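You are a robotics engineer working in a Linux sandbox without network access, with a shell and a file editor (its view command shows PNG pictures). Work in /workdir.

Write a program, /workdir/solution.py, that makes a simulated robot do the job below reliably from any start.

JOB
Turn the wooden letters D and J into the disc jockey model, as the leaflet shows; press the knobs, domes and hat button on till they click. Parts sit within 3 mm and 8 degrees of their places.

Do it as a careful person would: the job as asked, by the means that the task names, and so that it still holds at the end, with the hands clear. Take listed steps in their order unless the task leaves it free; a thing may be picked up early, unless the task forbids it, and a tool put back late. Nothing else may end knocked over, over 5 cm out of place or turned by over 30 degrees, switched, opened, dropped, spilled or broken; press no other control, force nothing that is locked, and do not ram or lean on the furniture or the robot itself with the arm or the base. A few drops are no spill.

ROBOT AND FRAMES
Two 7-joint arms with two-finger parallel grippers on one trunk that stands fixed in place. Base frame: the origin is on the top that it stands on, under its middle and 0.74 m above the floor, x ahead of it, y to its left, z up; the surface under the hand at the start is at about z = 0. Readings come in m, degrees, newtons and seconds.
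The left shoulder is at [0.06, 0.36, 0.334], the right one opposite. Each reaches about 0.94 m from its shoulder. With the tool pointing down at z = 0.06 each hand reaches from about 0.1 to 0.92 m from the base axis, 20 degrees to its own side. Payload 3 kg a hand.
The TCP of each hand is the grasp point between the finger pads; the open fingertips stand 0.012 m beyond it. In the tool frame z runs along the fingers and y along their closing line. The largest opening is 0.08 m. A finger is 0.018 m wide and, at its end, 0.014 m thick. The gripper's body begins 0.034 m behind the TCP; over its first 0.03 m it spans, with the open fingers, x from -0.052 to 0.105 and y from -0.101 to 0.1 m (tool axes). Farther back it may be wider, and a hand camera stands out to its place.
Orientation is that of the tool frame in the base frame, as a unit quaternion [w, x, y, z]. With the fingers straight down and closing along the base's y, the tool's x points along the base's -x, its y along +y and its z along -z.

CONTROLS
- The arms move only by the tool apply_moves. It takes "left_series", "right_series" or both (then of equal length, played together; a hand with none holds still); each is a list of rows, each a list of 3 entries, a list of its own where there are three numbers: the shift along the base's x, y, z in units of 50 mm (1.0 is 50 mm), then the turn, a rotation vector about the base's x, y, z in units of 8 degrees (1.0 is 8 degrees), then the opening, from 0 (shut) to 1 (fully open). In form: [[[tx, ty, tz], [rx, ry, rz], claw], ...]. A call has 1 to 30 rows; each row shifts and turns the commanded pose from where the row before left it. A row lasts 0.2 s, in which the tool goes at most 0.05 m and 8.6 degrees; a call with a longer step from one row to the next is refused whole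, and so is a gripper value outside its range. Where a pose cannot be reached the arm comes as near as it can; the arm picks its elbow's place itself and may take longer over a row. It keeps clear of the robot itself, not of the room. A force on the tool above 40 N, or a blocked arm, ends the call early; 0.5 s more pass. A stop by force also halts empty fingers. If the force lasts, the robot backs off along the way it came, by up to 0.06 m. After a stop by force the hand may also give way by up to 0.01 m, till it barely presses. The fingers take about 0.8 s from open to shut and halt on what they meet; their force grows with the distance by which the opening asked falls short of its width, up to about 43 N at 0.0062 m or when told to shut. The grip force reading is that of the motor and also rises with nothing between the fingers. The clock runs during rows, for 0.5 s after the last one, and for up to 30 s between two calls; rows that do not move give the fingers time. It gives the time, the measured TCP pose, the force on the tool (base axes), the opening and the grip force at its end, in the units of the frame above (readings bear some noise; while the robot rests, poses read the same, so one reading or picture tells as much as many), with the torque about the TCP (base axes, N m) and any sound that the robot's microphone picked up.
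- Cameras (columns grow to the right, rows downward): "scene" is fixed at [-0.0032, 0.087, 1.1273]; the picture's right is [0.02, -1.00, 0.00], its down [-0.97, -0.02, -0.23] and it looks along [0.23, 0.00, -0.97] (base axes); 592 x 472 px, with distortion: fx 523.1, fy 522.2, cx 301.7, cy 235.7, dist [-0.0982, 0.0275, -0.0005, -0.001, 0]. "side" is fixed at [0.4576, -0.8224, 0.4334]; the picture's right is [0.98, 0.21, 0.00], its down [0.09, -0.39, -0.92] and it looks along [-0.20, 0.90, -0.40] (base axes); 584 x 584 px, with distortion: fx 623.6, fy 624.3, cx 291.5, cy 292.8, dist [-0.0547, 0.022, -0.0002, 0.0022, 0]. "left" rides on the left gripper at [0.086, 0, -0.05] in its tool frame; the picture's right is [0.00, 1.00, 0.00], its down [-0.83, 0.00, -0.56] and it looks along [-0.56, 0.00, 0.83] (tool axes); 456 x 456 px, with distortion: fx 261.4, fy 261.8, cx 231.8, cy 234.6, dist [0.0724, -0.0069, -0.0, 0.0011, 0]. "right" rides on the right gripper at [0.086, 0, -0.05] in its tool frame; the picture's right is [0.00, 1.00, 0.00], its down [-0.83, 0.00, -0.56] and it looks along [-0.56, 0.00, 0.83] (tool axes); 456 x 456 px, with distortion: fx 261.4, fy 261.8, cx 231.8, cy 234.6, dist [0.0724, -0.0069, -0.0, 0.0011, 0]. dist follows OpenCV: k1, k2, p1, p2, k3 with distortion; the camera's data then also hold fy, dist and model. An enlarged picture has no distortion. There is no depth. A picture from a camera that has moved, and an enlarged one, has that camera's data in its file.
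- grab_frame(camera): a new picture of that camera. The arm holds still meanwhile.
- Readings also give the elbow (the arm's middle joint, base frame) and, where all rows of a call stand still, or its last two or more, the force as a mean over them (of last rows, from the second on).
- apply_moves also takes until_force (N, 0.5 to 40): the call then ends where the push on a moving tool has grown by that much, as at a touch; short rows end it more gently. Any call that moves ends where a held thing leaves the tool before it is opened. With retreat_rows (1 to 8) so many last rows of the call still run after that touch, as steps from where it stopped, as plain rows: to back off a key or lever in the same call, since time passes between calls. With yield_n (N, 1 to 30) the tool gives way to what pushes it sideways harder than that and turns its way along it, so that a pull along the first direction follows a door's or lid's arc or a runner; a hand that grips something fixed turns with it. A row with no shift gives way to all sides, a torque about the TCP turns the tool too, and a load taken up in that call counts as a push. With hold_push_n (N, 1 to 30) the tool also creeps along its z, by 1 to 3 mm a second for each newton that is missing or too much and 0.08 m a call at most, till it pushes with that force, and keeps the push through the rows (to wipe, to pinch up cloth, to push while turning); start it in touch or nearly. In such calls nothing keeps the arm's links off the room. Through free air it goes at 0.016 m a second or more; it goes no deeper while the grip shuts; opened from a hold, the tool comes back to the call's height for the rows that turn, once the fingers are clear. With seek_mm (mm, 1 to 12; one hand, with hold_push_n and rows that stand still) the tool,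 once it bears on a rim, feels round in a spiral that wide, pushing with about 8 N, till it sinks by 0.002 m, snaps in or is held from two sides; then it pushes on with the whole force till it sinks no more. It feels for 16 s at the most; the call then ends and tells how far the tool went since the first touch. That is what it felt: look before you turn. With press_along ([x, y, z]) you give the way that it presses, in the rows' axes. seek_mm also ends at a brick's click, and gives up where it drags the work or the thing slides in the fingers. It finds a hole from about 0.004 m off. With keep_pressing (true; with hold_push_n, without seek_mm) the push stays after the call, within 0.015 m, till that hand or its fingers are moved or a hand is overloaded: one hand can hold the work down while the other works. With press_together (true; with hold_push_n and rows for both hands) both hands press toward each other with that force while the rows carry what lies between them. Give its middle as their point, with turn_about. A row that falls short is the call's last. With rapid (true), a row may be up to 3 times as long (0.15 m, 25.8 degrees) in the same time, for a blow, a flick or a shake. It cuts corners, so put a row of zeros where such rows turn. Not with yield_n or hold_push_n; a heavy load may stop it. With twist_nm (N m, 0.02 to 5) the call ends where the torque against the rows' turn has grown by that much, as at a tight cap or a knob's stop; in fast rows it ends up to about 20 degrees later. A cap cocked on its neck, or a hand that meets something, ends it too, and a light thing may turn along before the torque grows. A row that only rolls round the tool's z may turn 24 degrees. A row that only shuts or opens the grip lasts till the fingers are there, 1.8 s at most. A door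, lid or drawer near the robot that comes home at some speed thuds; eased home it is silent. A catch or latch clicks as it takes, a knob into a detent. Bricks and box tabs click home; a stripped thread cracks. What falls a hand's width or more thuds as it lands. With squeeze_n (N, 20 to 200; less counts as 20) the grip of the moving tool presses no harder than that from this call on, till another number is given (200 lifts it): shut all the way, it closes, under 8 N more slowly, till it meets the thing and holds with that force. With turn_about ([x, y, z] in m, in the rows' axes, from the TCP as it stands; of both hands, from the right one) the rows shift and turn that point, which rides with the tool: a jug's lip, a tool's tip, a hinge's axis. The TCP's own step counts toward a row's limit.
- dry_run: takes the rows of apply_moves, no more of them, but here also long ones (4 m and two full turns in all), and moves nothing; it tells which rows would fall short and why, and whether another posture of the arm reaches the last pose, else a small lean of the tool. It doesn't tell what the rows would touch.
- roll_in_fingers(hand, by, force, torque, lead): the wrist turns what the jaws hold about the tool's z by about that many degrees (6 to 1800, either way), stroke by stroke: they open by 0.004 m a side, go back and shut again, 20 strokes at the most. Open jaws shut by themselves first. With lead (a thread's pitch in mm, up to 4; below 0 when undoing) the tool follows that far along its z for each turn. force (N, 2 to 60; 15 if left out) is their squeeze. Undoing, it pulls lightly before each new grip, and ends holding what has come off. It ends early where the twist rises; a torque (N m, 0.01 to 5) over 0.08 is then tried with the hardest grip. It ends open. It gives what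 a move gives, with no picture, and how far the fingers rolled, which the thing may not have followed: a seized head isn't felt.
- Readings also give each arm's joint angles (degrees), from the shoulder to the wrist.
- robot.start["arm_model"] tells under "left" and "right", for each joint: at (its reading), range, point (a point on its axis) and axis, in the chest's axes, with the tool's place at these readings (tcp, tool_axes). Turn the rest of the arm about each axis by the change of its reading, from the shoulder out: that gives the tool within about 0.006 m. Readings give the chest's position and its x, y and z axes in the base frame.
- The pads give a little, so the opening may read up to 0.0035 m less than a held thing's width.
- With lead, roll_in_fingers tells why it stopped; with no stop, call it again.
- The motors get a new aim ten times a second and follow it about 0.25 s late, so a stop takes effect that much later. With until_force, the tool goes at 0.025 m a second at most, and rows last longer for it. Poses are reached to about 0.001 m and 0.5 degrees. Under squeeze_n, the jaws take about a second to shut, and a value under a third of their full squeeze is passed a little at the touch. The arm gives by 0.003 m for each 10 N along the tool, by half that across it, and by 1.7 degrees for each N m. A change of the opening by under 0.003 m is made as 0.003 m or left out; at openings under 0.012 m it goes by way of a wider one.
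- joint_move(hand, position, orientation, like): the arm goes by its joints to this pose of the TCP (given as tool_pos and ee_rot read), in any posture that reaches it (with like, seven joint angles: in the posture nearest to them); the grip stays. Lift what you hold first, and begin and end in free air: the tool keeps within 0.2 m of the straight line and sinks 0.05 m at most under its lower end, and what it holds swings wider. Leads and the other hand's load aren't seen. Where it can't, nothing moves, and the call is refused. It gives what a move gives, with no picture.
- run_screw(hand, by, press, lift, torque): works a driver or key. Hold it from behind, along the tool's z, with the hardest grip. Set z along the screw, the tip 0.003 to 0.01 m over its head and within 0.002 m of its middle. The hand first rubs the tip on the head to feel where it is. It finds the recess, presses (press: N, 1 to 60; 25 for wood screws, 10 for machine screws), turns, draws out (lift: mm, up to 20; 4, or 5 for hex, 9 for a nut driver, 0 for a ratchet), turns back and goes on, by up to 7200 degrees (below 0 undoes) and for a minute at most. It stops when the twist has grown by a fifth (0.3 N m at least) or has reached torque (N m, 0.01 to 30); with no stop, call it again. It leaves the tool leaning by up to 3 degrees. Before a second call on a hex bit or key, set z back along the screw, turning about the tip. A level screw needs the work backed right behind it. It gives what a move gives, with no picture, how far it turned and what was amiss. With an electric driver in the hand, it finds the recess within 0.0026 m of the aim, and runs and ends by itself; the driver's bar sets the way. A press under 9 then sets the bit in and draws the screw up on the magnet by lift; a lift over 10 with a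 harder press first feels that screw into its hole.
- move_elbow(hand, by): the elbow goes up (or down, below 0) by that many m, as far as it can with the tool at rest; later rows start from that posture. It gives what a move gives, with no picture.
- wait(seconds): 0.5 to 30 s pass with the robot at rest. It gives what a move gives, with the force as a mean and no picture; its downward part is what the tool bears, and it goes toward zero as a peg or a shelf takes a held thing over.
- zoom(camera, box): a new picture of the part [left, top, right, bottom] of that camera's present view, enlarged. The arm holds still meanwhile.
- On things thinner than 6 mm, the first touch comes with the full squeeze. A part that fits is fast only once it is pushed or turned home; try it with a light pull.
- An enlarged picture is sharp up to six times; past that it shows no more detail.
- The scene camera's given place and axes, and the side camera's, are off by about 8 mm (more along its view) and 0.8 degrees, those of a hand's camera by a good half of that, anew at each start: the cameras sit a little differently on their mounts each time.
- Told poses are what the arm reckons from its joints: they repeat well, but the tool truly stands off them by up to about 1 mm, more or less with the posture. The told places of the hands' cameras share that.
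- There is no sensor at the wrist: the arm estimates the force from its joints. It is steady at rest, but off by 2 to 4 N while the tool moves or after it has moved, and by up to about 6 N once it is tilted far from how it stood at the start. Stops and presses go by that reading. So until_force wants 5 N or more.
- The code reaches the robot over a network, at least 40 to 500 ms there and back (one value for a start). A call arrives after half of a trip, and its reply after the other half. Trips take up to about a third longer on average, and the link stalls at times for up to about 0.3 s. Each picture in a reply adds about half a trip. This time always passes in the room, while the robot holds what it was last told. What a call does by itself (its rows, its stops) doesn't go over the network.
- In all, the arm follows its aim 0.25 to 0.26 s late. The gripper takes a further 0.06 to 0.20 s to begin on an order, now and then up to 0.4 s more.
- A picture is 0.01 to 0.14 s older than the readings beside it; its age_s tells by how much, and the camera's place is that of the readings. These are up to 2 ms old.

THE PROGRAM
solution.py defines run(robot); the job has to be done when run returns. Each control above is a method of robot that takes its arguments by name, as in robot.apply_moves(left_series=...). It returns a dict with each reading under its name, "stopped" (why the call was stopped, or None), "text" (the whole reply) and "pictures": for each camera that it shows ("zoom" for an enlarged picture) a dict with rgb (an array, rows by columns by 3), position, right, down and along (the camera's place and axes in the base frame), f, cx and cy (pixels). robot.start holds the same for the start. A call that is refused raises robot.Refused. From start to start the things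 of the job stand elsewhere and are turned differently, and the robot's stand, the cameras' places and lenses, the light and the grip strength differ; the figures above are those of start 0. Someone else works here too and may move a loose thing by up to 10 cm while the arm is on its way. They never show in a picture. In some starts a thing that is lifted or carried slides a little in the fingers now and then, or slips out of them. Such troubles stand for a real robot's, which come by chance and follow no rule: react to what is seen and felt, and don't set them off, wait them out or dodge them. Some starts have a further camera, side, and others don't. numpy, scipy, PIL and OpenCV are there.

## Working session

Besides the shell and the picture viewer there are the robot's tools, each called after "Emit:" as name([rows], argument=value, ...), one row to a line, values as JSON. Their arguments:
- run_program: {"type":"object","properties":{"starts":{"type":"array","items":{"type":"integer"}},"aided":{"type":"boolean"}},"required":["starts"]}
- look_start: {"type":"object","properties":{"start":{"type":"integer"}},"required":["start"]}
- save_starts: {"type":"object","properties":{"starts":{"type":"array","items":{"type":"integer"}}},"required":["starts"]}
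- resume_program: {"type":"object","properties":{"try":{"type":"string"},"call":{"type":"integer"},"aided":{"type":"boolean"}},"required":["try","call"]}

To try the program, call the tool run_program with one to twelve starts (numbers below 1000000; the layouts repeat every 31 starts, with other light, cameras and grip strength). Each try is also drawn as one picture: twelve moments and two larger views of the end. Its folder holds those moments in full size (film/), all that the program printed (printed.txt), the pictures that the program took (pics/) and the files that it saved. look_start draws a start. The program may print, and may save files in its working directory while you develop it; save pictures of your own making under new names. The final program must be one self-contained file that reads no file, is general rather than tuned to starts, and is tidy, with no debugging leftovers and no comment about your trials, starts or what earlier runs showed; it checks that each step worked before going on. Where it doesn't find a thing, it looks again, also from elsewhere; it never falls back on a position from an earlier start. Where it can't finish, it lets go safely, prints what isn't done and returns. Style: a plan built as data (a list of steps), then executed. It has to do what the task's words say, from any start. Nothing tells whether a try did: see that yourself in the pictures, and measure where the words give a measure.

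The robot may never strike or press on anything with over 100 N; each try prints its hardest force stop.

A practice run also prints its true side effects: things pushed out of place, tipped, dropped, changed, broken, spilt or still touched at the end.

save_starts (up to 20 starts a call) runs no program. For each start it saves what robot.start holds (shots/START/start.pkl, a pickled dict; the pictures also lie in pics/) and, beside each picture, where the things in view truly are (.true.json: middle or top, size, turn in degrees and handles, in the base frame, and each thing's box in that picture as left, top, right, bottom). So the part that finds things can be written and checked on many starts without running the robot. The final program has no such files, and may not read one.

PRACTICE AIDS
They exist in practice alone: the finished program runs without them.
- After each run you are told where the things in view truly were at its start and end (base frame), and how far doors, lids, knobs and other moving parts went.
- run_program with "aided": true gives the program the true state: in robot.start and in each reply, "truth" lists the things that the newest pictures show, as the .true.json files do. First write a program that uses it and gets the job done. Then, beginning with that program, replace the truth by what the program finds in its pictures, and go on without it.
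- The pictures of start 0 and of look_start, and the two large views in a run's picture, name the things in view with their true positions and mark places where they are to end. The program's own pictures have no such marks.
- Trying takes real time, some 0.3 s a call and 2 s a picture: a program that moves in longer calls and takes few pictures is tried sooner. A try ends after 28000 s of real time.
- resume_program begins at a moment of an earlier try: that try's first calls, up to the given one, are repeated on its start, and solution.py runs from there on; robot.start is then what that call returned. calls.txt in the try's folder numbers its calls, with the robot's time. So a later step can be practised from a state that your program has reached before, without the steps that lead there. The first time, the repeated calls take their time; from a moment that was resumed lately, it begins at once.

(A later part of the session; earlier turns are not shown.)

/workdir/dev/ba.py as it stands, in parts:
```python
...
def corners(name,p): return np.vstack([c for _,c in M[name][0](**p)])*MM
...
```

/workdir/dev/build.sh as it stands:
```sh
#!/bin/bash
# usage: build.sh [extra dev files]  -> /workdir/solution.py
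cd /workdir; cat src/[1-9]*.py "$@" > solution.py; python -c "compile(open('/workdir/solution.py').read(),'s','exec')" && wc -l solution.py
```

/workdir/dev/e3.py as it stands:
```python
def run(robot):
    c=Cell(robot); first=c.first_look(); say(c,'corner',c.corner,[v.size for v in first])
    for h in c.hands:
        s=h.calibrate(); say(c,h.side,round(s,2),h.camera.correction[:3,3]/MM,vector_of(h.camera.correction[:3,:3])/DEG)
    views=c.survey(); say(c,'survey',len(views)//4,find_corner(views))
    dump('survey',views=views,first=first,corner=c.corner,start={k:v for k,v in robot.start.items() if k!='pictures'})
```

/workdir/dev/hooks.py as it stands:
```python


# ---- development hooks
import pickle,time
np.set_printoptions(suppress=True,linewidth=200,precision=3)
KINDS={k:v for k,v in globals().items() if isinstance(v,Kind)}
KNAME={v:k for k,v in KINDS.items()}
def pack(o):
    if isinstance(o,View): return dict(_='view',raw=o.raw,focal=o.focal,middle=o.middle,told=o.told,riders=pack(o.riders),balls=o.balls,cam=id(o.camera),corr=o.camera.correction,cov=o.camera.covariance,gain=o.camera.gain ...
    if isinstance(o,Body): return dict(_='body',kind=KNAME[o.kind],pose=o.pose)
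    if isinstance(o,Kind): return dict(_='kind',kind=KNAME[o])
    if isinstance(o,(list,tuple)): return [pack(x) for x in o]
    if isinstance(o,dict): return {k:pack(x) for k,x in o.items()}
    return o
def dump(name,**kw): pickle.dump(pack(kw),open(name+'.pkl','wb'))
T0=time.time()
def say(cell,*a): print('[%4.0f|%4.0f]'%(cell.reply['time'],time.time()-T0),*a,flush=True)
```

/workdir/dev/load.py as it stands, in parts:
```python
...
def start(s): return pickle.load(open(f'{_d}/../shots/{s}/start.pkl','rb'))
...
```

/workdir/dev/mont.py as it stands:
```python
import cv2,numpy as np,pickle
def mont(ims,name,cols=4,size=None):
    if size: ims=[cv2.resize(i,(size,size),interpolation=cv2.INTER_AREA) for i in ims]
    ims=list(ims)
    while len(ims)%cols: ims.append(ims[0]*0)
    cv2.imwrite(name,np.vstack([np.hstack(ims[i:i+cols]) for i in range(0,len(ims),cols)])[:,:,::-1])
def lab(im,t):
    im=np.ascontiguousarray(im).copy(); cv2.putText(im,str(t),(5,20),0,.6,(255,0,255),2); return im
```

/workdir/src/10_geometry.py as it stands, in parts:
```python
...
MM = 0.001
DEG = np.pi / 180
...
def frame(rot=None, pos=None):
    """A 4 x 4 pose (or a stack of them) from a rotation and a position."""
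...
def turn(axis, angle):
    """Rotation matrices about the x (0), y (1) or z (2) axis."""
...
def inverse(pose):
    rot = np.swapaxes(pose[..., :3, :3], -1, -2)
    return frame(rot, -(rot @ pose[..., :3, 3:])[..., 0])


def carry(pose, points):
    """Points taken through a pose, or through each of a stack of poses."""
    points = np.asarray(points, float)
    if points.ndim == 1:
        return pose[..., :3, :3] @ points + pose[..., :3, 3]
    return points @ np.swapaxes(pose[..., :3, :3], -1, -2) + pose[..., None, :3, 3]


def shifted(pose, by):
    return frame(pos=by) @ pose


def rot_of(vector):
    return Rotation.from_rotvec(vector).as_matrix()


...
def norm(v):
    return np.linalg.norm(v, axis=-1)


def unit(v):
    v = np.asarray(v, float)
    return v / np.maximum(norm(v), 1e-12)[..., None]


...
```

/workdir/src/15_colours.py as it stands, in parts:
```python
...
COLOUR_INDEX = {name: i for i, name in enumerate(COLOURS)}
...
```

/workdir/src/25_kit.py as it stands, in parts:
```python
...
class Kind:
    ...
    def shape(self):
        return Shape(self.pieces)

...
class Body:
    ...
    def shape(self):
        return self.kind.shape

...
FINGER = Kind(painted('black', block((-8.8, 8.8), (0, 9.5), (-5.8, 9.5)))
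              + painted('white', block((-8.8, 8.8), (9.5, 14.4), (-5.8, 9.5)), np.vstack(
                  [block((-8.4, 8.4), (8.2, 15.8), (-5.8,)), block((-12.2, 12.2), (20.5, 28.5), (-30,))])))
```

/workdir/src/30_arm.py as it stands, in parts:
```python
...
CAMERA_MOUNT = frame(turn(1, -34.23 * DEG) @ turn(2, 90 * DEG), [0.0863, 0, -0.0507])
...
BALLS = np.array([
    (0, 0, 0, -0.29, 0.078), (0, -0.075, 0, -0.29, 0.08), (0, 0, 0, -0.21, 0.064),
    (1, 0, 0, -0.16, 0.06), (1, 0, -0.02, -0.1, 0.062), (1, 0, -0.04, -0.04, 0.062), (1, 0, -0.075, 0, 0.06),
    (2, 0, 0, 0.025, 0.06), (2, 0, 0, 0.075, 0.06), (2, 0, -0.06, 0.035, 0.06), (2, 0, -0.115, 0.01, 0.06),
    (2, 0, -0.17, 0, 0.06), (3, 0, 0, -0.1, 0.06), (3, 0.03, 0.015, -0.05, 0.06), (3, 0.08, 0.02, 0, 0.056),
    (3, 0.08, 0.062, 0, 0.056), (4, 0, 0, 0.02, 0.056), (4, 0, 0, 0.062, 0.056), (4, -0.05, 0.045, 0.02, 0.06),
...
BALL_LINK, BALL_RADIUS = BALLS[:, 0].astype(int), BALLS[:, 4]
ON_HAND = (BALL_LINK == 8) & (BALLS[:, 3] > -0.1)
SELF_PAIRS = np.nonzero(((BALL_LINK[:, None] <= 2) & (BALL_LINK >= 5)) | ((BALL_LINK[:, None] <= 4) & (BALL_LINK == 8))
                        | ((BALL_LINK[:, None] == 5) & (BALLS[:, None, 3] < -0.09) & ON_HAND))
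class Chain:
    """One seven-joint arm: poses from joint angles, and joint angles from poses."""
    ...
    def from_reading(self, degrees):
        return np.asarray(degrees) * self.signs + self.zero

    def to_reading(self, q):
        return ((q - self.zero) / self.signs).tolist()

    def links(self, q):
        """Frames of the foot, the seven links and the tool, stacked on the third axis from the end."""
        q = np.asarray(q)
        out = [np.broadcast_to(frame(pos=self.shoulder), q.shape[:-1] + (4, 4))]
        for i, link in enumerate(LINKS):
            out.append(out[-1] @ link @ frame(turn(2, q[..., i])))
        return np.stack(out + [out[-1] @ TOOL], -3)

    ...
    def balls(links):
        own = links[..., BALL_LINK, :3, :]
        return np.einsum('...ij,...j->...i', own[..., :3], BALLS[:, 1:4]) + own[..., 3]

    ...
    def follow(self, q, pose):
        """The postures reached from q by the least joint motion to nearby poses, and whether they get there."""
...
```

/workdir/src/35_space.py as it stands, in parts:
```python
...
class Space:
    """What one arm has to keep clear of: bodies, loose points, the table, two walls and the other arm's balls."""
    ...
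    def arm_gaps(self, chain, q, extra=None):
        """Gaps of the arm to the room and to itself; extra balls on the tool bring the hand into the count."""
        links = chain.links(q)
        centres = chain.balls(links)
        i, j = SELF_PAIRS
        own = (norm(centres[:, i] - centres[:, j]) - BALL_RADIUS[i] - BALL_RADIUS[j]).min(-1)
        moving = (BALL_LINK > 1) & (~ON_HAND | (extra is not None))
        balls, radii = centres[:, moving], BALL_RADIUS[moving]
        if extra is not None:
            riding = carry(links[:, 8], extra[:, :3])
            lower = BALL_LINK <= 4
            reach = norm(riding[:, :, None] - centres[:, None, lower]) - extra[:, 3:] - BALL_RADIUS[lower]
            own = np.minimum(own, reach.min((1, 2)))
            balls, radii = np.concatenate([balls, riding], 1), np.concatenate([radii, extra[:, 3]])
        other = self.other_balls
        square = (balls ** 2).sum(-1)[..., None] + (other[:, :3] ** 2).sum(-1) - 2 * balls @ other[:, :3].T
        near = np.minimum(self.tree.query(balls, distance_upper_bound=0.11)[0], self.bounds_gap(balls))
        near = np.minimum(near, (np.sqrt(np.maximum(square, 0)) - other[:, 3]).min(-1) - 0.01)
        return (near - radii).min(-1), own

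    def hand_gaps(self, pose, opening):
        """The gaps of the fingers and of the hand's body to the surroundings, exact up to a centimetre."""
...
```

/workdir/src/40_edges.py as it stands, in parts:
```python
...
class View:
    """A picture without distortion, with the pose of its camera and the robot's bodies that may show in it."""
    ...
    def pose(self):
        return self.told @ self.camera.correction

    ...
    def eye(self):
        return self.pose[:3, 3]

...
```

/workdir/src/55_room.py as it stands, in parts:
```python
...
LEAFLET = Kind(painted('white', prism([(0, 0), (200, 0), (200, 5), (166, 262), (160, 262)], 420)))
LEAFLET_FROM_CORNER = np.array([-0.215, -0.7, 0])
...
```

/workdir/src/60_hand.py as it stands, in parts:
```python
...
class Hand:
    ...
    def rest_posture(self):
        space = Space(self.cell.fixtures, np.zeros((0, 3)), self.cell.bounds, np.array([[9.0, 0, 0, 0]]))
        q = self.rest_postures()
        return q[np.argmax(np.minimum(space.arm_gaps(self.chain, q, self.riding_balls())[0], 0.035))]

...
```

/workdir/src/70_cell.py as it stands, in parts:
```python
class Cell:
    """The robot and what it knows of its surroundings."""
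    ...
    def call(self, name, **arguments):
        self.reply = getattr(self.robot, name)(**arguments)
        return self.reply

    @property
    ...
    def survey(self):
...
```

Emit:
run_program(starts=[0,19,8])

```text
start 0: the program crashed; ended at 2 s after 4 calls; force stops 0; side effects: none; picture: runs/007_start0/film.png
truly, at the start (base frame, m): model stage middle [0.222, 0.081, 0.015], turned -26.0 degrees; toy speaker middle [0.39, 0.457, 0.041], turned 105.0 degrees; desk leg middle [0.283, 0.243, 0.037], turned 120.0 degrees; toy speaker middle [0.442, 0.349, 0.039], turned -103.0 degrees; desk leg middle [0.321, 0.306, 0.037], turned 165.0 degrees; toy record middle [0.164, 0.524, 0.005], turned -62.0 degrees; desk top middle [0.255, 0.402, 0.015], turned -90.0 degrees; mixer block middle [0.524, 0.418, 0.011], turned 15.0 degrees; trouser block middle [0.413, -0.03, 0.028], turned 65.0 degrees; shirt block middle [0.208, -0.218, 0.03], turned 88.0 degrees; reaching arm middle [0.205, -0.285, 0.012], turned -90.0 degrees; raised arm middle [0.485, -0.145, 0.008], turned -124.0 degrees; j-shaped head middle [0.233, -0.34, 0.031], turned 13.0 degrees; d-shaped hat middle [0.338, -0.216, 0.031], turned 145.0 degrees; toy headphones middle [0.427, -0.324, 0.013], turned -97.0 degrees; mixer knob middle [0.218, 0.301, 0.014], turned -38.0 degrees
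truly, at the end (base frame, m): model stage middle [0.222, 0.081, 0.015], turned -26.0 degrees; toy speaker middle [0.39, 0.457, 0.041], turned 105.0 degrees; desk leg middle [0.283, 0.243, 0.037], turned 120.0 degrees; toy speaker middle [0.442, 0.349, 0.039], turned -103.0 degrees; desk leg middle [0.321, 0.306, 0.037], turned 165.0 degrees; toy record middle [0.164, 0.524, 0.005], turned -62.0 degrees; desk top middle [0.255, 0.402, 0.015], turned -90.0 degrees; mixer block middle [0.524, 0.418, 0.011], turned 15.0 degrees; trouser block middle [0.413, -0.03, 0.028], turned 65.0 degrees; shirt block middle [0.208, -0.218, 0.03], turned 88.0 degrees; reaching arm middle [0.205, -0.285, 0.012], turned -90.0 degrees; raised arm middle [0.485, -0.145, 0.008], turned -124.0 degrees; j-shaped head middle [0.233, -0.34, 0.031], turned 13.0 degrees; d-shaped hat middle [0.338, -0.216, 0.031], turned 145.0 degrees; toy headphones middle [0.427, -0.324, 0.013], turned -97.0 degrees; mixer knob middle [0.218, 0.301, 0.014], turned -38.0 degrees
Traceback (most recent call last):
  File "solution.py", line 1281, in run
    c=Cell(robot); first=c.first_look(); say(c,'corner',c.corner,[v.size for v in first])
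                                         ~~~^^^^^^^^^^^^^^^^^^^^^^^^^^^^^^^^^^^^^^^^^^^^^
  File "solution.py", line 1279, in say
    def say(cell,*a): print('[%4.0f|%4.0f]'%(cell.reply['time'],time.time()-T0),*a,flush=True)
                                             ~~~~~~~~~~^^^^^^^^
KeyError: 'time'

start 19: the program crashed; ended at 1 s after 4 calls; force stops 0; side effects: none; picture: runs/007_start19/film.png
truly, at the start (base frame, m): model stage middle [0.335, -0.196, 0.015], turned 20.0 degrees; toy speaker middle [0.423, 0.217, 0.041], turned 60.0 degrees; desk leg middle [0.415, -0.05, 0.031], turned 177.0 degrees; toy record middle [0.531, 0.25, 0.005], turned -144.0 degrees; toy speaker middle [0.44, 0.025, 0.041], turned -90.0 degrees; desk leg middle [0.365, 0.148, 0.037], turned -85.0 degrees; toy record middle [0.522, 0.142, 0.005], turned 39.0 degrees; desk top middle [0.305, 0.152, 0.015], turned -90.0 degrees; mixer block middle [0.237, 0.284, 0.011], turned 158.0 degrees; trouser block middle [0.556, -0.503, 0.028], turned 134.0 degrees; shirt block middle [0.24, -0.455, 0.03], turned -90.0 degrees; reaching arm middle [0.256, -0.535, 0.012], turned -90.0 degrees; raised arm middle [0.47, -0.339, 0.025], turned 83.0 degrees; j-shaped head middle [0.47, -0.417, 0.037], turned -152.0 degrees; d-shaped hat middle [0.366, -0.42, 0.031], turned 20.0 degrees; toy headphones middle [0.362, -0.598, 0.025], turned 154.0 degrees
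truly, at the end (base frame, m): model stage middle [0.335, -0.196, 0.015], turned 20.0 degrees; toy speaker middle [0.423, 0.217, 0.041], turned 60.0 degrees; desk leg middle [0.415, -0.05, 0.031], turned 177.0 degrees; toy record middle [0.531, 0.25, 0.005], turned -144.0 degrees; toy speaker middle [0.44, 0.025, 0.041], turned -90.0 degrees; desk leg middle [0.365, 0.148, 0.037], turned -85.0 degrees; toy record middle [0.522, 0.142, 0.005], turned 39.0 degrees; desk top middle [0.305, 0.152, 0.015], turned -90.0 degrees; mixer block middle [0.237, 0.284, 0.011], turned 158.0 degrees; trouser block middle [0.556, -0.503, 0.028], turned 134.0 degrees; shirt block middle [0.24, -0.455, 0.03], turned -90.0 degrees; reaching arm middle [0.256, -0.535, 0.012], turned -90.0 degrees; raised arm middle [0.47, -0.339, 0.025], turned 83.0 degrees; j-shaped head middle [0.47, -0.417, 0.037], turned -152.0 degrees; d-shaped hat middle [0.366, -0.42, 0.031], turned 20.0 degrees; toy headphones middle [0.362, -0.598, 0.025], turned 154.0 degrees
Traceback (most recent call last):
  File "solution.py", line 1281, in run
    c=Cell(robot); first=c.first_look(); say(c,'corner',c.corner,[v.size for v in first])
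                                         ~~~^^^^^^^^^^^^^^^^^^^^^^^^^^^^^^^^^^^^^^^^^^^^^
  File "solution.py", line 1279, in say
    def say(cell,*a): print('[%4.0f|%4.0f]'%(cell.reply['time'],time.time()-T0),*a,flush=True)
                                             ~~~~~~~~~~^^^^^^^^
KeyError: 'time'

start 8: the program crashed; ended at 0 s after 4 calls; force stops 0; side effects: none; picture: runs/007_start8/film.png
truly, at the start (base frame, m): model stage middle [0.319, 0.244, 0.015], turned -88.0 degrees; toy speaker middle [0.265, 0.707, 0.035], turned 70.0 degrees; desk leg middle [0.401, 0.687, 0.031], turned 129.0 degrees; toy record middle [0.197, 0.341, 0.005], turned -1.0 degrees; toy speaker middle [0.569, 0.529, 0.035], turned -124.0 degrees; desk leg middle [0.372, 0.54, 0.037], turned -90.0 degrees; toy record middle [0.411, 0.62, 0.011], turned -105.0 degrees; desk top middle [0.305, 0.552, 0.015], turned -90.0 degrees; mixer block middle [0.191, 0.633, 0.014], turned 80.0 degrees; trouser block middle [0.535, -0.096, 0.012], turned -85.0 degrees; shirt block middle [0.259, -0.076, 0.03], turned -89.0 degrees; reaching arm middle [0.14, -0.125, 0.006], turned 15.0 degrees; raised arm middle [0.088, 0.115, 0.008], turned -82.0 degrees; j-shaped head middle [0.189, 0.153, 0.031], turned -163.0 degrees; d-shaped hat middle [0.298, -0.029, 0.031], turned -97.0 degrees; toy headphones middle [0.381, -0.213, 0.029], turned 157.0 degrees
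truly, at the end (base frame, m): model stage middle [0.319, 0.244, 0.015], turned -88.0 degrees; toy speaker middle [0.265, 0.707, 0.035], turned 70.0 degrees; desk leg middle [0.401, 0.687, 0.031], turned 129.0 degrees; toy record middle [0.197, 0.341, 0.005], turned -1.0 degrees; toy speaker middle [0.569, 0.529, 0.035], turned -124.0 degrees; desk leg middle [0.372, 0.54, 0.037], turned -90.0 degrees; toy record middle [0.411, 0.62, 0.011], turned -105.0 degrees; desk top middle [0.305, 0.552, 0.015], turned -90.0 degrees; mixer block middle [0.191, 0.633, 0.014], turned 80.0 degrees; trouser block middle [0.535, -0.096, 0.012], turned -85.0 degrees; shirt block middle [0.259, -0.076, 0.03], turned -89.0 degrees; reaching arm middle [0.14, -0.125, 0.006], turned 15.0 degrees; raised arm middle [0.088, 0.115, 0.008], turned -82.0 degrees; j-shaped head middle [0.189, 0.153, 0.031], turned -163.0 degrees; d-shaped hat middle [0.298, -0.029, 0.031], turned -97.0 degrees; toy headphones middle [0.381, -0.213, 0.029], turned 157.0 degrees
Traceback (most recent call last):
  File "solution.py", line 1281, in run
    c=Cell(robot); first=c.first_look(); say(c,'corner',c.corner,[v.size for v in first])
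                                         ~~~^^^^^^^^^^^^^^^^^^^^^^^^^^^^^^^^^^^^^^^^^^^^^
  File "solution.py", line 1279, in say
    def say(cell,*a): print('[%4.0f|%4.0f]'%(cell.reply['time'],time.time()-T0),*a,flush=True)
                                             ~~~~~~~~~~^^^^^^^^
KeyError: 'time'
```

```bash
nproc; ls /workdir/runs
```

```text
2
002_start1
004_start0
005_start0
006_start0
007_start0
007_start19
007_start8
```

```bash
cd /workdir; python - <<'E'
s=open('src/70_cell.py').read()
s=s.replace('''        self.reply = getattr(self.robot, name)(**arguments)
        return self.reply''','''        reply = getattr(self.robot, name)(**arguments)
        self.reply = {**self.reply, **reply}
        return reply''')
open('src/70_cell.py','w').write(s)
E
dev/build.sh dev/hooks.py dev/e3.py
```

```text
1286 solution.py
```

Emit:
run_program(starts=[19])

```text
start 19: the program crashed; ended at 27 s after 34 calls; force stops 0; side effects: none; picture: runs/008_start19/film.png
truly, at the start (base frame, m): model stage middle [0.335, -0.196, 0.015], turned 20.0 degrees; toy speaker middle [0.423, 0.217, 0.041], turned 60.0 degrees; desk leg middle [0.415, -0.05, 0.031], turned 177.0 degrees; toy record middle [0.531, 0.25, 0.005], turned -144.0 degrees; toy speaker middle [0.44, 0.025, 0.041], turned -90.0 degrees; desk leg middle [0.365, 0.148, 0.037], turned -85.0 degrees; toy record middle [0.522, 0.142, 0.005], turned 39.0 degrees; desk top middle [0.305, 0.152, 0.015], turned -90.0 degrees; mixer block middle [0.237, 0.284, 0.011], turned 158.0 degrees; trouser block middle [0.556, -0.503, 0.028], turned 134.0 degrees; shirt block middle [0.24, -0.455, 0.03], turned -90.0 degrees; reaching arm middle [0.256, -0.535, 0.012], turned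 -90.0 degrees; raised arm middle [0.47, -0.339, 0.025], turned 83.0 degrees; j-shaped head middle [0.47, -0.417, 0.037], turned -152.0 degrees; d-shaped hat middle [0.366, -0.42, 0.031], turned 20.0 degrees; toy headphones middle [0.362, -0.598, 0.025], turned 154.0 degrees
truly, at the end (base frame, m): model stage middle [0.335, -0.196, 0.015], turned 20.0 degrees; toy speaker middle [0.423, 0.217, 0.041], turned 60.0 degrees; desk leg middle [0.415, -0.05, 0.031], turned 177.0 degrees; toy record middle [0.531, 0.25, 0.005], turned -144.0 degrees; toy speaker middle [0.44, 0.025, 0.041], turned -90.0 degrees; desk leg middle [0.365, 0.148, 0.037], turned -85.0 degrees; toy record middle [0.522, 0.142, 0.005], turned 39.0 degrees; desk top middle [0.305, 0.152, 0.015], turned -90.0 degrees; mixer block middle [0.237, 0.284, 0.011], turned 158.0 degrees; trouser block middle [0.556, -0.503, 0.028], turned 134.0 degrees; shirt block middle [0.24, -0.455, 0.03], turned -90.0 degrees; reaching arm middle [0.256, -0.535, 0.012], turned -90.0 degrees; raised arm middle [0.47, -0.339, 0.025], turned 83.0 degrees; j-shaped head middle [0.47, -0.417, 0.037], turned -152.0 degrees; d-shaped hat middle [0.366, -0.42, 0.031], turned 20.0 degrees; toy headphones middle [0.362, -0.598, 0.025], turned 154.0 degrees
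[   0|   3] corner [0.728 0.532 0.   ] [array([592, 476]), array([456, 456]), array([456, 456]), array([584, 584])]
[   6|   9] left 0.89 [ 1.911 -2.093 -0.114] [ 0.026 -0.262  0.076]
[   9|  13] right 0.87 [3.242 4.257 0.736] [ 0.559  0.122 -0.155]
Traceback (most recent call last):
  File "solution.py", line 1285, in run
    views=c.survey(); say(c,'survey',len(views)//4,find_corner(views))
  File "solution.py", line 1262, in survey
    views += self.overview(hand, eye, np.array([0.18 + 0.45 * x, eye[1] - 0.02 * side, 0]))
             ~~~~~~~~~~~~~^^^^^^^^^^^^^^^^^^^^^^^^^^^^^^^^^^^^^^^^^^^^^^^^^^^^^^^^^^^^^^^^^
  File "solution.py", line 1251, in overview
    hand.other.park()
    ~~~~~~~~~~~~~~~^^
  File "solution.py", line 1191, in park
    raise Setback(f'the {self.side} arm finds no way to its rest')
<run_path>.Setback: the left arm finds no way to its rest
```

```bash
cd /workdir; python - <<'E'
s=open('src/30_arm.py').read()
s=s.replace("SELF_PAIRS =","ON_SHOULDER = (BALL_LINK < 2) | ((BALL_LINK == 2) & (norm(BALLS[:, 1:4]) < 0.1))\nSELF_PAIRS =")
open('src/30_arm.py','w').write(s)
s=open('src/35_space.py').read()
s=s.replace("moving = (BALL_LINK > 1) & (","moving = ~ON_SHOULDER & (")
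open('src/35_space.py','w').write(s)
E
cat > dev/fake.py <<'E'
"""Offline stand-in for the robot: kinematics, crude contacts, z-buffer pictures."""
from load import *
import copy
RGB={'yellow':(215,175,30),'green':(70,150,70),'blue':(40,75,180),'purple':(105,55,160),'teal':(40,160,160),'red':(200,40,38),'orange':(230,105,35),'pink':(225,115,165),'wood':(185,135,80),'white':(205,203,200),'black':(40,38,38),'grey':(150,150,150),'hole':(45,35,30)}
PAL=np.array([RGB[k] for k in COLOUR_INDEX],float)
_F={}
def faces(shape):
    if shape not in _F:
        out=[];T=shape.triangles
        for pl,pc in zip(shape.planes,shape.plane_piece):
            t=T[(T[:,3]==pc)&(T[:,4:]@pl[:3]>1-1e-6)][:,:3].astype(int);P=shape.corners[np.unique(t)]
            if len(P)<3: continue
            c=P.mean(0);u=unit(P[0]-c);v=np.cross(pl[:3],u);out.append((P[np.argsort(np.arctan2((P-c)@v,(P-c)@u))],pl[:3].astype(float),shape.colours[pc]))
        _F[shape]=(out,np.array([o[1] for o in out]),np.array([o[0][0] for o in out]))
    return _F[shape]
def clipz(P,z=.015):
    if P[:,2].min()>z: return P
    o=[]
    for a,b in zip(P,np.roll(P,-1,0)):
        if a[2]>z:o.append(a)
        if (a[2]>z)!=(b[2]>z): o.append(a+(b-a)*(z-a[2])/(b[2]-a[2]))
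    return np.array(o)
LIGHT=unit([.3,.4,1.])
def render(pose,f,cx,cy,W,H,bodies,corner,rng,tints={}):
    S=2;f*=S;cx=(cx+.5)*S-.5;cy=(cy+.5)*S-.5;W*=S;H*=S
    xs=((np.arange(W)-cx)/f).astype('f4');ys=((np.arange(H)-cy)/f).astype('f4');inv=np.zeros((H,W),'f4');idx=np.zeros((H,W),'i2');cols=[np.array([150,146,140.])]
    def face(P,n,col):
        P=clipz(P)
        if len(P)<3: return
        u=P[:,:2]/P[:,2:]*f+[cx,cy];lo=np.maximum(np.floor(u.min(0)),0).astype(int);hi=np.minimum(np.ceil(u.max(0))+1,[W,H]).astype(int)
        if (hi<=lo).any(): return
        n=(n/(n@P[0])).astype('f4');X_,Y_=xs[None,lo[0]:hi[0]],ys[lo[1]:hi[1],None];d=n[0]*X_+(n[1]*Y_+n[2]);m=d>inv[lo[1]:hi[1],lo[0]:hi[0]]
        if len(P)>8:
            k=np.zeros(m.shape,'u1');cv2.fillConvexPoly(k,np.round((u-lo)*16).astype('i4'),1,8,4);m&=k>0
        else:
            c=P.mean(0)
            for e in np.cross(P,np.roll(P,-1,0)):
                e=(e*np.sign(e@c)).astype('f4');m&=e[0]*X_>=-(e[1]*Y_+e[2])
        inv[lo[1]:hi[1],lo[0]:hi[0]][m]=d[m];idx[lo[1]:hi[1],lo[0]:hi[0]][m]=len(cols);cols.append(col)
    I=inverse(pose);x,y=corner[:2]
    face(carry(I,[(x,y,0),(x-.8,y,0),(x-.8,y-1.4,0),(x,y-1.4,0)]),I[:3,2],np.array([175,153,124.]))
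    for b in bodies:
        T=I@b.pose;c=carry(T,b.shape.centre);r=b.shape.radius
        if c[2]<-r or (c[2]>r*1.2 and ((abs(c[0]/c[2]-xs.mean())>np.ptp(xs)/2+r*2/(c[2]-r)) or (abs(c[1]/c[2]-ys.mean())>np.ptp(ys)/2+r*2/(c[2]-r)))): continue
        F,N,P0=faces(b.shape);Nc=N@T[:3,:3].T;Nw=N@b.pose[:3,:3].T
        for i in np.nonzero(np.sum(Nc*carry(T,P0),1)<-1e-7)[0]: face(carry(T,F[i][0]),Nc[i],tints.get(b.kind,PAL[F[i][2]])*(.62+.38*Nw[i]@LIGHT))
    im=cv2.resize(np.array(cols,'f4')[idx],(W//S,H//S),interpolation=cv2.INTER_AREA)
    return np.clip(im+rng.normal(0,1.5,im.shape[:2]+(1,)),0,255).astype('u1')
class Refused(Exception): pass
class Fake:
    Refused=Refused
    def __init__(s,n,corner,bodies=(),blank=False,tints={},seed=0,start_=None):
        s.start=start_ or start(n);s.corner=np.array(corner);s.bodies=list(bodies);s.blank=blank;s.rng=np.random.default_rng(seed);s.t=0;s.tints=tints;s.n=0
        s.bodies.append(Body(LEAFLET,frame(pos=s.corner+LEAFLET_FROM_CORNER)))
        s.H=('left','right');s.ch={h:Chain(h,s.start) for h in s.H};s.q={h:s.ch[h].from_reading(s.start[h+'_joint angles']) for h in s.H};s.w={h:.08 for h in s.H};s.held={h:None for h in s.H}
        s.mount={h:frame(rot_of(s.rng.normal(0,.25*DEG,3)),s.rng.normal(0,2.5*MM,3)) for h in s.H};s.warn=[];s.hook=None
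    def tool(s,h): return s.ch[h].tool(s.q[h])
    def read(s,stopped=None,sound=None):
        r=dict(time=s.t,stopped=stopped,text='' if not sound else 'sound: '+sound,pictures={})
        if sound: r['sound']=sound
        for h in s.H:
            T=s.tool(h);r.update({h+'_tool_pos':T[:3,3].tolist(),h+'_ee_rot':np.roll(Rotation.from_matrix(T[:3,:3]).as_quat(),1).tolist(),h+'_joint angles':s.ch[h].to_reading(s.q[h]),h+'_gripper_width':s.w[h],h+'_contact_force':[0,0,0],h+'_torque':[0,0,0],h+'_grip_force':40 if s.held[h] else 0})
        return r
    def fingers(s,h): return [Body(FINGER,s.tool(h)@frame(turn(2,a))@frame(pos=s.w[h]/2*Y)) for a in(0,np.pi)]
    def space(s,h):
        o='left' if h=='right' else 'right';c=s.ch[o];held=[x[0] for x in s.held.values() if x]
        keep=~ON_HAND&(BALL_LINK<8)
        return Space([b for b in s.bodies if b not in held],np.zeros((0,3)),s.corner,np.c_[c.balls(c.links(s.q[o])),BALL_RADIUS-.01][keep])
    def check(s,h,sp,what):
        a,b=sp.arm_gaps(s.ch[h],s.q[h][None]);g=sp.hand_gaps(s.tool(h),s.w[h])
        if min(a[0],b[0])<-.002 or min(g)<-.0012: s.warn.append((s.n,what,h,a[0].round(4),b[0].round(4),g.round(4)));print('  !! contact',s.warn[-1])
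    def ride(s,h):
        if s.held[h]: s.held[h][0].pose=s.tool(h)@s.held[h][1]
    def joint_move(s,hand,position,orientation,like=None):
        s.n+=1;c=s.ch[hand];T=frame(Rotation.from_quat(np.roll(orientation,-1)).as_matrix(),position)
        if s.rng.random()<.03: raise Refused('it found no way there')
        q,ok=c.follow((c.from_reading(like)+s.rng.normal(0,.03,7))[None],T)
        if not ok[0]: q,ok=c.follow(c.from_reading(like)[None],T)
        if not ok[0]: raise Refused('no posture')
        q0=s.q[hand];sp=s.space(hand);s.t+=1.2+.025*abs(q[0]-q0).max()/DEG;k=len(s.warn)
        for u in np.linspace(0,1,10)[1:]:
            s.q[hand]=q0+u*(q[0]-q0)
            if len(s.warn)==k: s.check(hand,sp,'joint')
        s.ride(hand)
        if s.hook: s.hook(s,hand,'joint')
        return s.read()
    def wait(s,seconds): s.t+=seconds;return s.read()
    def dry_run(s,**kw): return {}
    def blocked(s,h): return False
    def released(s,h,b): pass
    def apply_moves(s,left_series=None,right_series=None,**kw):
        s.n+=1;h='left' if left_series else 'right';rows=left_series or right_series;assert len(rows)<=30;c=s.ch[h];T=s.tool(h);sp=s.space(h);s.t+=.6;k=len(s.warn);s.sound=None
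        for d,w,claw in rows:
            assert norm(np.array(d))<=1.0001 and norm(np.array(w))<=1.07 and 0<=claw<=1
            s.t+=.2
            if any(d) or any(w):
                T=frame(rot_of(np.array(w)*8*DEG)@T[:3,:3],T[:3,3]+np.array(d)*.05);q,ok=c.follow(s.q[h][None],T)
                if not ok[0]: print('  !! row short',h,s.n);s.warn.append((s.n,'short'));return s.read('the arm was blocked')
                s.q[h]=q[0];s.ride(h)
                if s.blocked(h,kw): return s.read('touch',s.sound)
                if len(s.warn)==k: s.check(h,sp,'line')
            want=claw*.08
            if s.held[h] and want>s.w[h]: b=s.held[h][0];s.held[h]=None;s.released(h,b)
            if not s.held[h]:
                if want<s.w[h]-1e-4:
                    s.t+=.8
                    for b in s.bodies:
                        P=carry(inverse(T),b.cloud);P=P[(abs(P[:,0])<.009)&(P[:,2]>-.006)&(P[:,2]<.012)&(abs(P[:,1])<s.w[h]/2+.001)]
                        if len(P)>2 and np.ptp(P[:,1])>want:
                            want=np.ptp(P[:,1]);b.pose=shifted(b.pose,-T[:3,1]*(P[:,1].max()+P[:,1].min())/2);s.held[h]=(b,inverse(T)@b.pose);break
                s.w[h]=want
        if s.hook: s.hook(s,h,'line')
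        return s.read(None,s.sound)
    def zoom(s,camera,box):
        s.n+=1;s.t+=.3;p=s.start['pictures'][camera];H,W=p['rgb'].shape[:2];assert box[0]>=-1e-6 and box[1]>=-1e-6 and box[2]<=W+1e-6 and box[3]<=H+1e-6,box
        told=s.tool(camera)@CAMERA_MOUNT if camera in s.H else View(p,None).told
        u=(np.reshape(box,(2,2))-[p['cx'],p['cy']])/p['f'];m=u.mean(0);m=m/(1+p['dist'][0]*(m@m));f=p['f']*W/(box[2]-box[0]);cx,cy=np.array([W,H])/2-m*f
        if s.blank: rgb=np.zeros((H,W,3),'u1')
        else: rgb=render(told@s.mount.get(camera,np.eye(4)),f,cx,cy,W,H,s.bodies+s.fingers('left')+s.fingers('right'),s.corner,s.rng,s.tints)
        return dict(text='',stopped=None,pictures={'zoom':dict(rgb=rgb,f=f,cx=cx,cy=cy,position=told[:3,3],right=told[:3,0],down=told[:3,1],along=told[:3,2])})
DESK_AT={0:(.255,.402),1:(.305,.152),2:(.255,.402),3:(.305,.352),4:(.305,.252),5:(.305,.452),6:(.305,.352),7:(.305,.252),8:(.305,.552),9:(.305,.152),10:(.305,.352),11:(.305,.252),12:(.255,.402),13:(.305,.402),14:(.305,.452),15:(.305,.552),16:(.305,.402),17:(.305,.552),18:(.305,.452),19:(.305,.152),20:(.255,.402),21:(.305,.402),22:(.305,.152),23:(.255,.402),24:(.305,.252),25:(.305,.502),26:(.255,.352),27:(.305,.352),28:(.255,.402),29:(.305,.402),30:(.305,.552)}
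def true_corner(n): return np.r_[np.array(DESK_AT[n%31])+(.42,.375),0]
E
cd dev; cat > /tmp/t1.py <<'E'
import sys; sys.path.insert(0,'/workdir/dev')
from fake import *
import time
for n in range(31):
    r=Fake(n,true_corner(n),blank=True);c=Cell(r);t=time.time()
    c.corner=true_corner(n)+[-.01,-.01,0];c.doubt=.03;c.fixtures=[Body(LEAFLET,frame(pos=c.corner+LEAFLET_FROM_CORNER))]
    try: v=c.survey();print(n,len(v)//4,round(r.t),round(time.time()-t,1),[(h.rest_posture()/DEG)[[0,6]] for h in c.hands])
    except Setback as e: print(n,e)
E
python /tmp/t1.py
```

```text
0 8 42 0.4 [array([45.,  0.]), array([-75.,   0.])]
1 8 43 0.4 [array([0., 0.]), array([-75.,   0.])]
2 8 45 0.4 [array([45.,  0.]), array([-75.,   0.])]
3 8 42 0.2 [array([30.,  0.]), array([-75.,   0.])]
4 8 40 0.3 [array([15.,  0.]), array([-75.,   0.])]
5 8 47 0.5 [array([75.,  0.]), array([-75.,   0.])]
6 8 45 0.3 [array([30.,  0.]), array([-75.,   0.])]
7 8 38 0.2 [array([15.,  0.]), array([-75.,   0.])]
8 8 45 0.4 [array([75.,  0.]), array([-75.,   0.])]
9 8 38 0.3 [array([0., 0.]), array([-75.,   0.])]
10 8 45 0.4 [array([30.,  0.]), array([-75.,   0.])]
11 8 37 0.3 [array([15.,  0.]), array([-75.,   0.])]
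12 8 42 0.4 [array([45.,  0.]), array([-75.,   0.])]
13 8 44 0.4 [array([45.,  0.]), array([-75.,   0.])]
14 8 47 0.4 [array([75.,  0.]), array([-75.,   0.])]
15 8 44 0.2 [array([75.,  0.]), array([-75.,   0.])]
16 8 41 0.2 [array([45.,  0.]), array([-75.,   0.])]
17 8 45 0.3 [array([75.,  0.]), array([-75.,   0.])]
18 8 46 0.4 [array([75.,  0.]), array([-75.,   0.])]
19 8 43 0.3 [array([0., 0.]), array([-75.,   0.])]
20 8 43 0.3 [array([45.,  0.]), array([-75.,   0.])]
21 8 41 0.3 [array([45.,  0.]), array([-75.,   0.])]
22 8 38 0.2 [array([0., 0.]), array([-75.,   0.])]
23 8 45 0.4 [array([45.,  0.]), array([-75.,   0.])]
24 8 38 0.2 [array([15.,  0.]), array([-75.,   0.])]
25 8 44 0.3 [array([75.,  0.]), array([-75.,   0.])]
26 8 43 0.3 [array([30.,  0.]), array([-75.,   0.])]
27 8 45 0.3 [array([30.,  0.]), array([-75.,   0.])]
28 8 45 0.4 [array([45.,  0.]), array([-75.,   0.])]
29 8 41 0.2 [array([45.,  0.]), array([-75.,   0.])]
30 8 44 0.4 [array([75.,  0.]), array([-75.,   0.])]
```

```bash
cd /workdir; ls; ls src dev runs; wc -l src/*.py dev/*.py; cat dev/build.sh; cat dev/hooks.py dev/e3.py
```

```text
dev
pics
runs
shots
solution.py
src
start0
tmp
dev:
ba.py
build.sh
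e1.py
e2.py
e3.py
fake.py
fing.py
hooks.py
load.py
models.py
models2.py
mont.py
x2.py
xlib.py

runs:
002_start1
004_start0
005_start0
006_start0
007_start0
007_start19
007_start8
008_start19

src:
10_geometry.py
15_colours.py
20_shapes.py
25_kit.py
30_arm.py
35_space.py
40_edges.py
45_fit.py
55_room.py
60_hand.py
70_cell.py
   102 src/10_geometry.py
    14 src/15_colours.py
   162 src/20_shapes.py
   152 src/25_kit.py
   121 src/30_arm.py
   170 src/35_space.py
   177 src/40_edges.py
    74 src/45_fit.py
    34 src/55_room.py
   201 src/60_hand.py
    57 src/70_cell.py
    97 dev/ba.py
    17 dev/e1.py
    23 dev/e2.py
     6 dev/e3.py
   122 dev/fake.py
    40 dev/fing.py
    17 dev/hooks.py
    60 dev/load.py
    37 dev/models.py
    33 dev/models2.py
     8 dev/mont.py
    61 dev/x2.py
    46 dev/xlib.py
  1831 total
#!/bin/bash
# usage: build.sh [extra dev files]  -> /workdir/solution.py
cd /workdir; cat src/[1-9]*.py "$@" > solution.py; python -c "compile(open('/workdir/solution.py').read(),'s','exec')" && wc -l solution.py


# ---- development hooks
import pickle,time
np.set_printoptions(suppress=True,linewidth=200,precision=3)
KINDS={k:v for k,v in globals().items() if isinstance(v,Kind)}
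KNAME={v:k for k,v in KINDS.items()}
def pack(o):
    if isinstance(o,View): return dict(_='view',raw=o.raw,focal=o.focal,middle=o.middle,told=o.told,riders=pack(o.riders),balls=o.balls,cam=id(o.camera),corr=o.camera.correction,cov=o.camera.covariance,gain=o.camera.gain)
    if isinstance(o,Body): return dict(_='body',kind=KNAME[o.kind],pose=o.pose)
    if isinstance(o,Kind): return dict(_='kind',kind=KNAME[o])
    if isinstance(o,(list,tuple)): return [pack(x) for x in o]
    if isinstance(o,dict): return {k:pack(x) for k,x in o.items()}
    return o
def dump(name,**kw): pickle.dump(pack(kw),open(name+'.pkl','wb'))
T0=time.time()
def say(cell,*a): print('[%4.0f|%4.0f]'%(cell.reply['time'],time.time()-T0),*a,flush=True)
def run(robot):
    c=Cell(robot); first=c.first_look(); say(c,'corner',c.corner,[v.size for v in first])
    for h in c.hands:
        s=h.calibrate(); say(c,h.side,round(s,2),h.camera.correction[:3,3]/MM,vector_of(h.camera.correction[:3,:3])/DEG)
    views=c.survey(); say(c,'survey',len(views)//4,find_corner(views))
    dump('survey',views=views,first=first,corner=c.corner,start={k:v for k,v in robot.start.items() if k!='pictures'})
```

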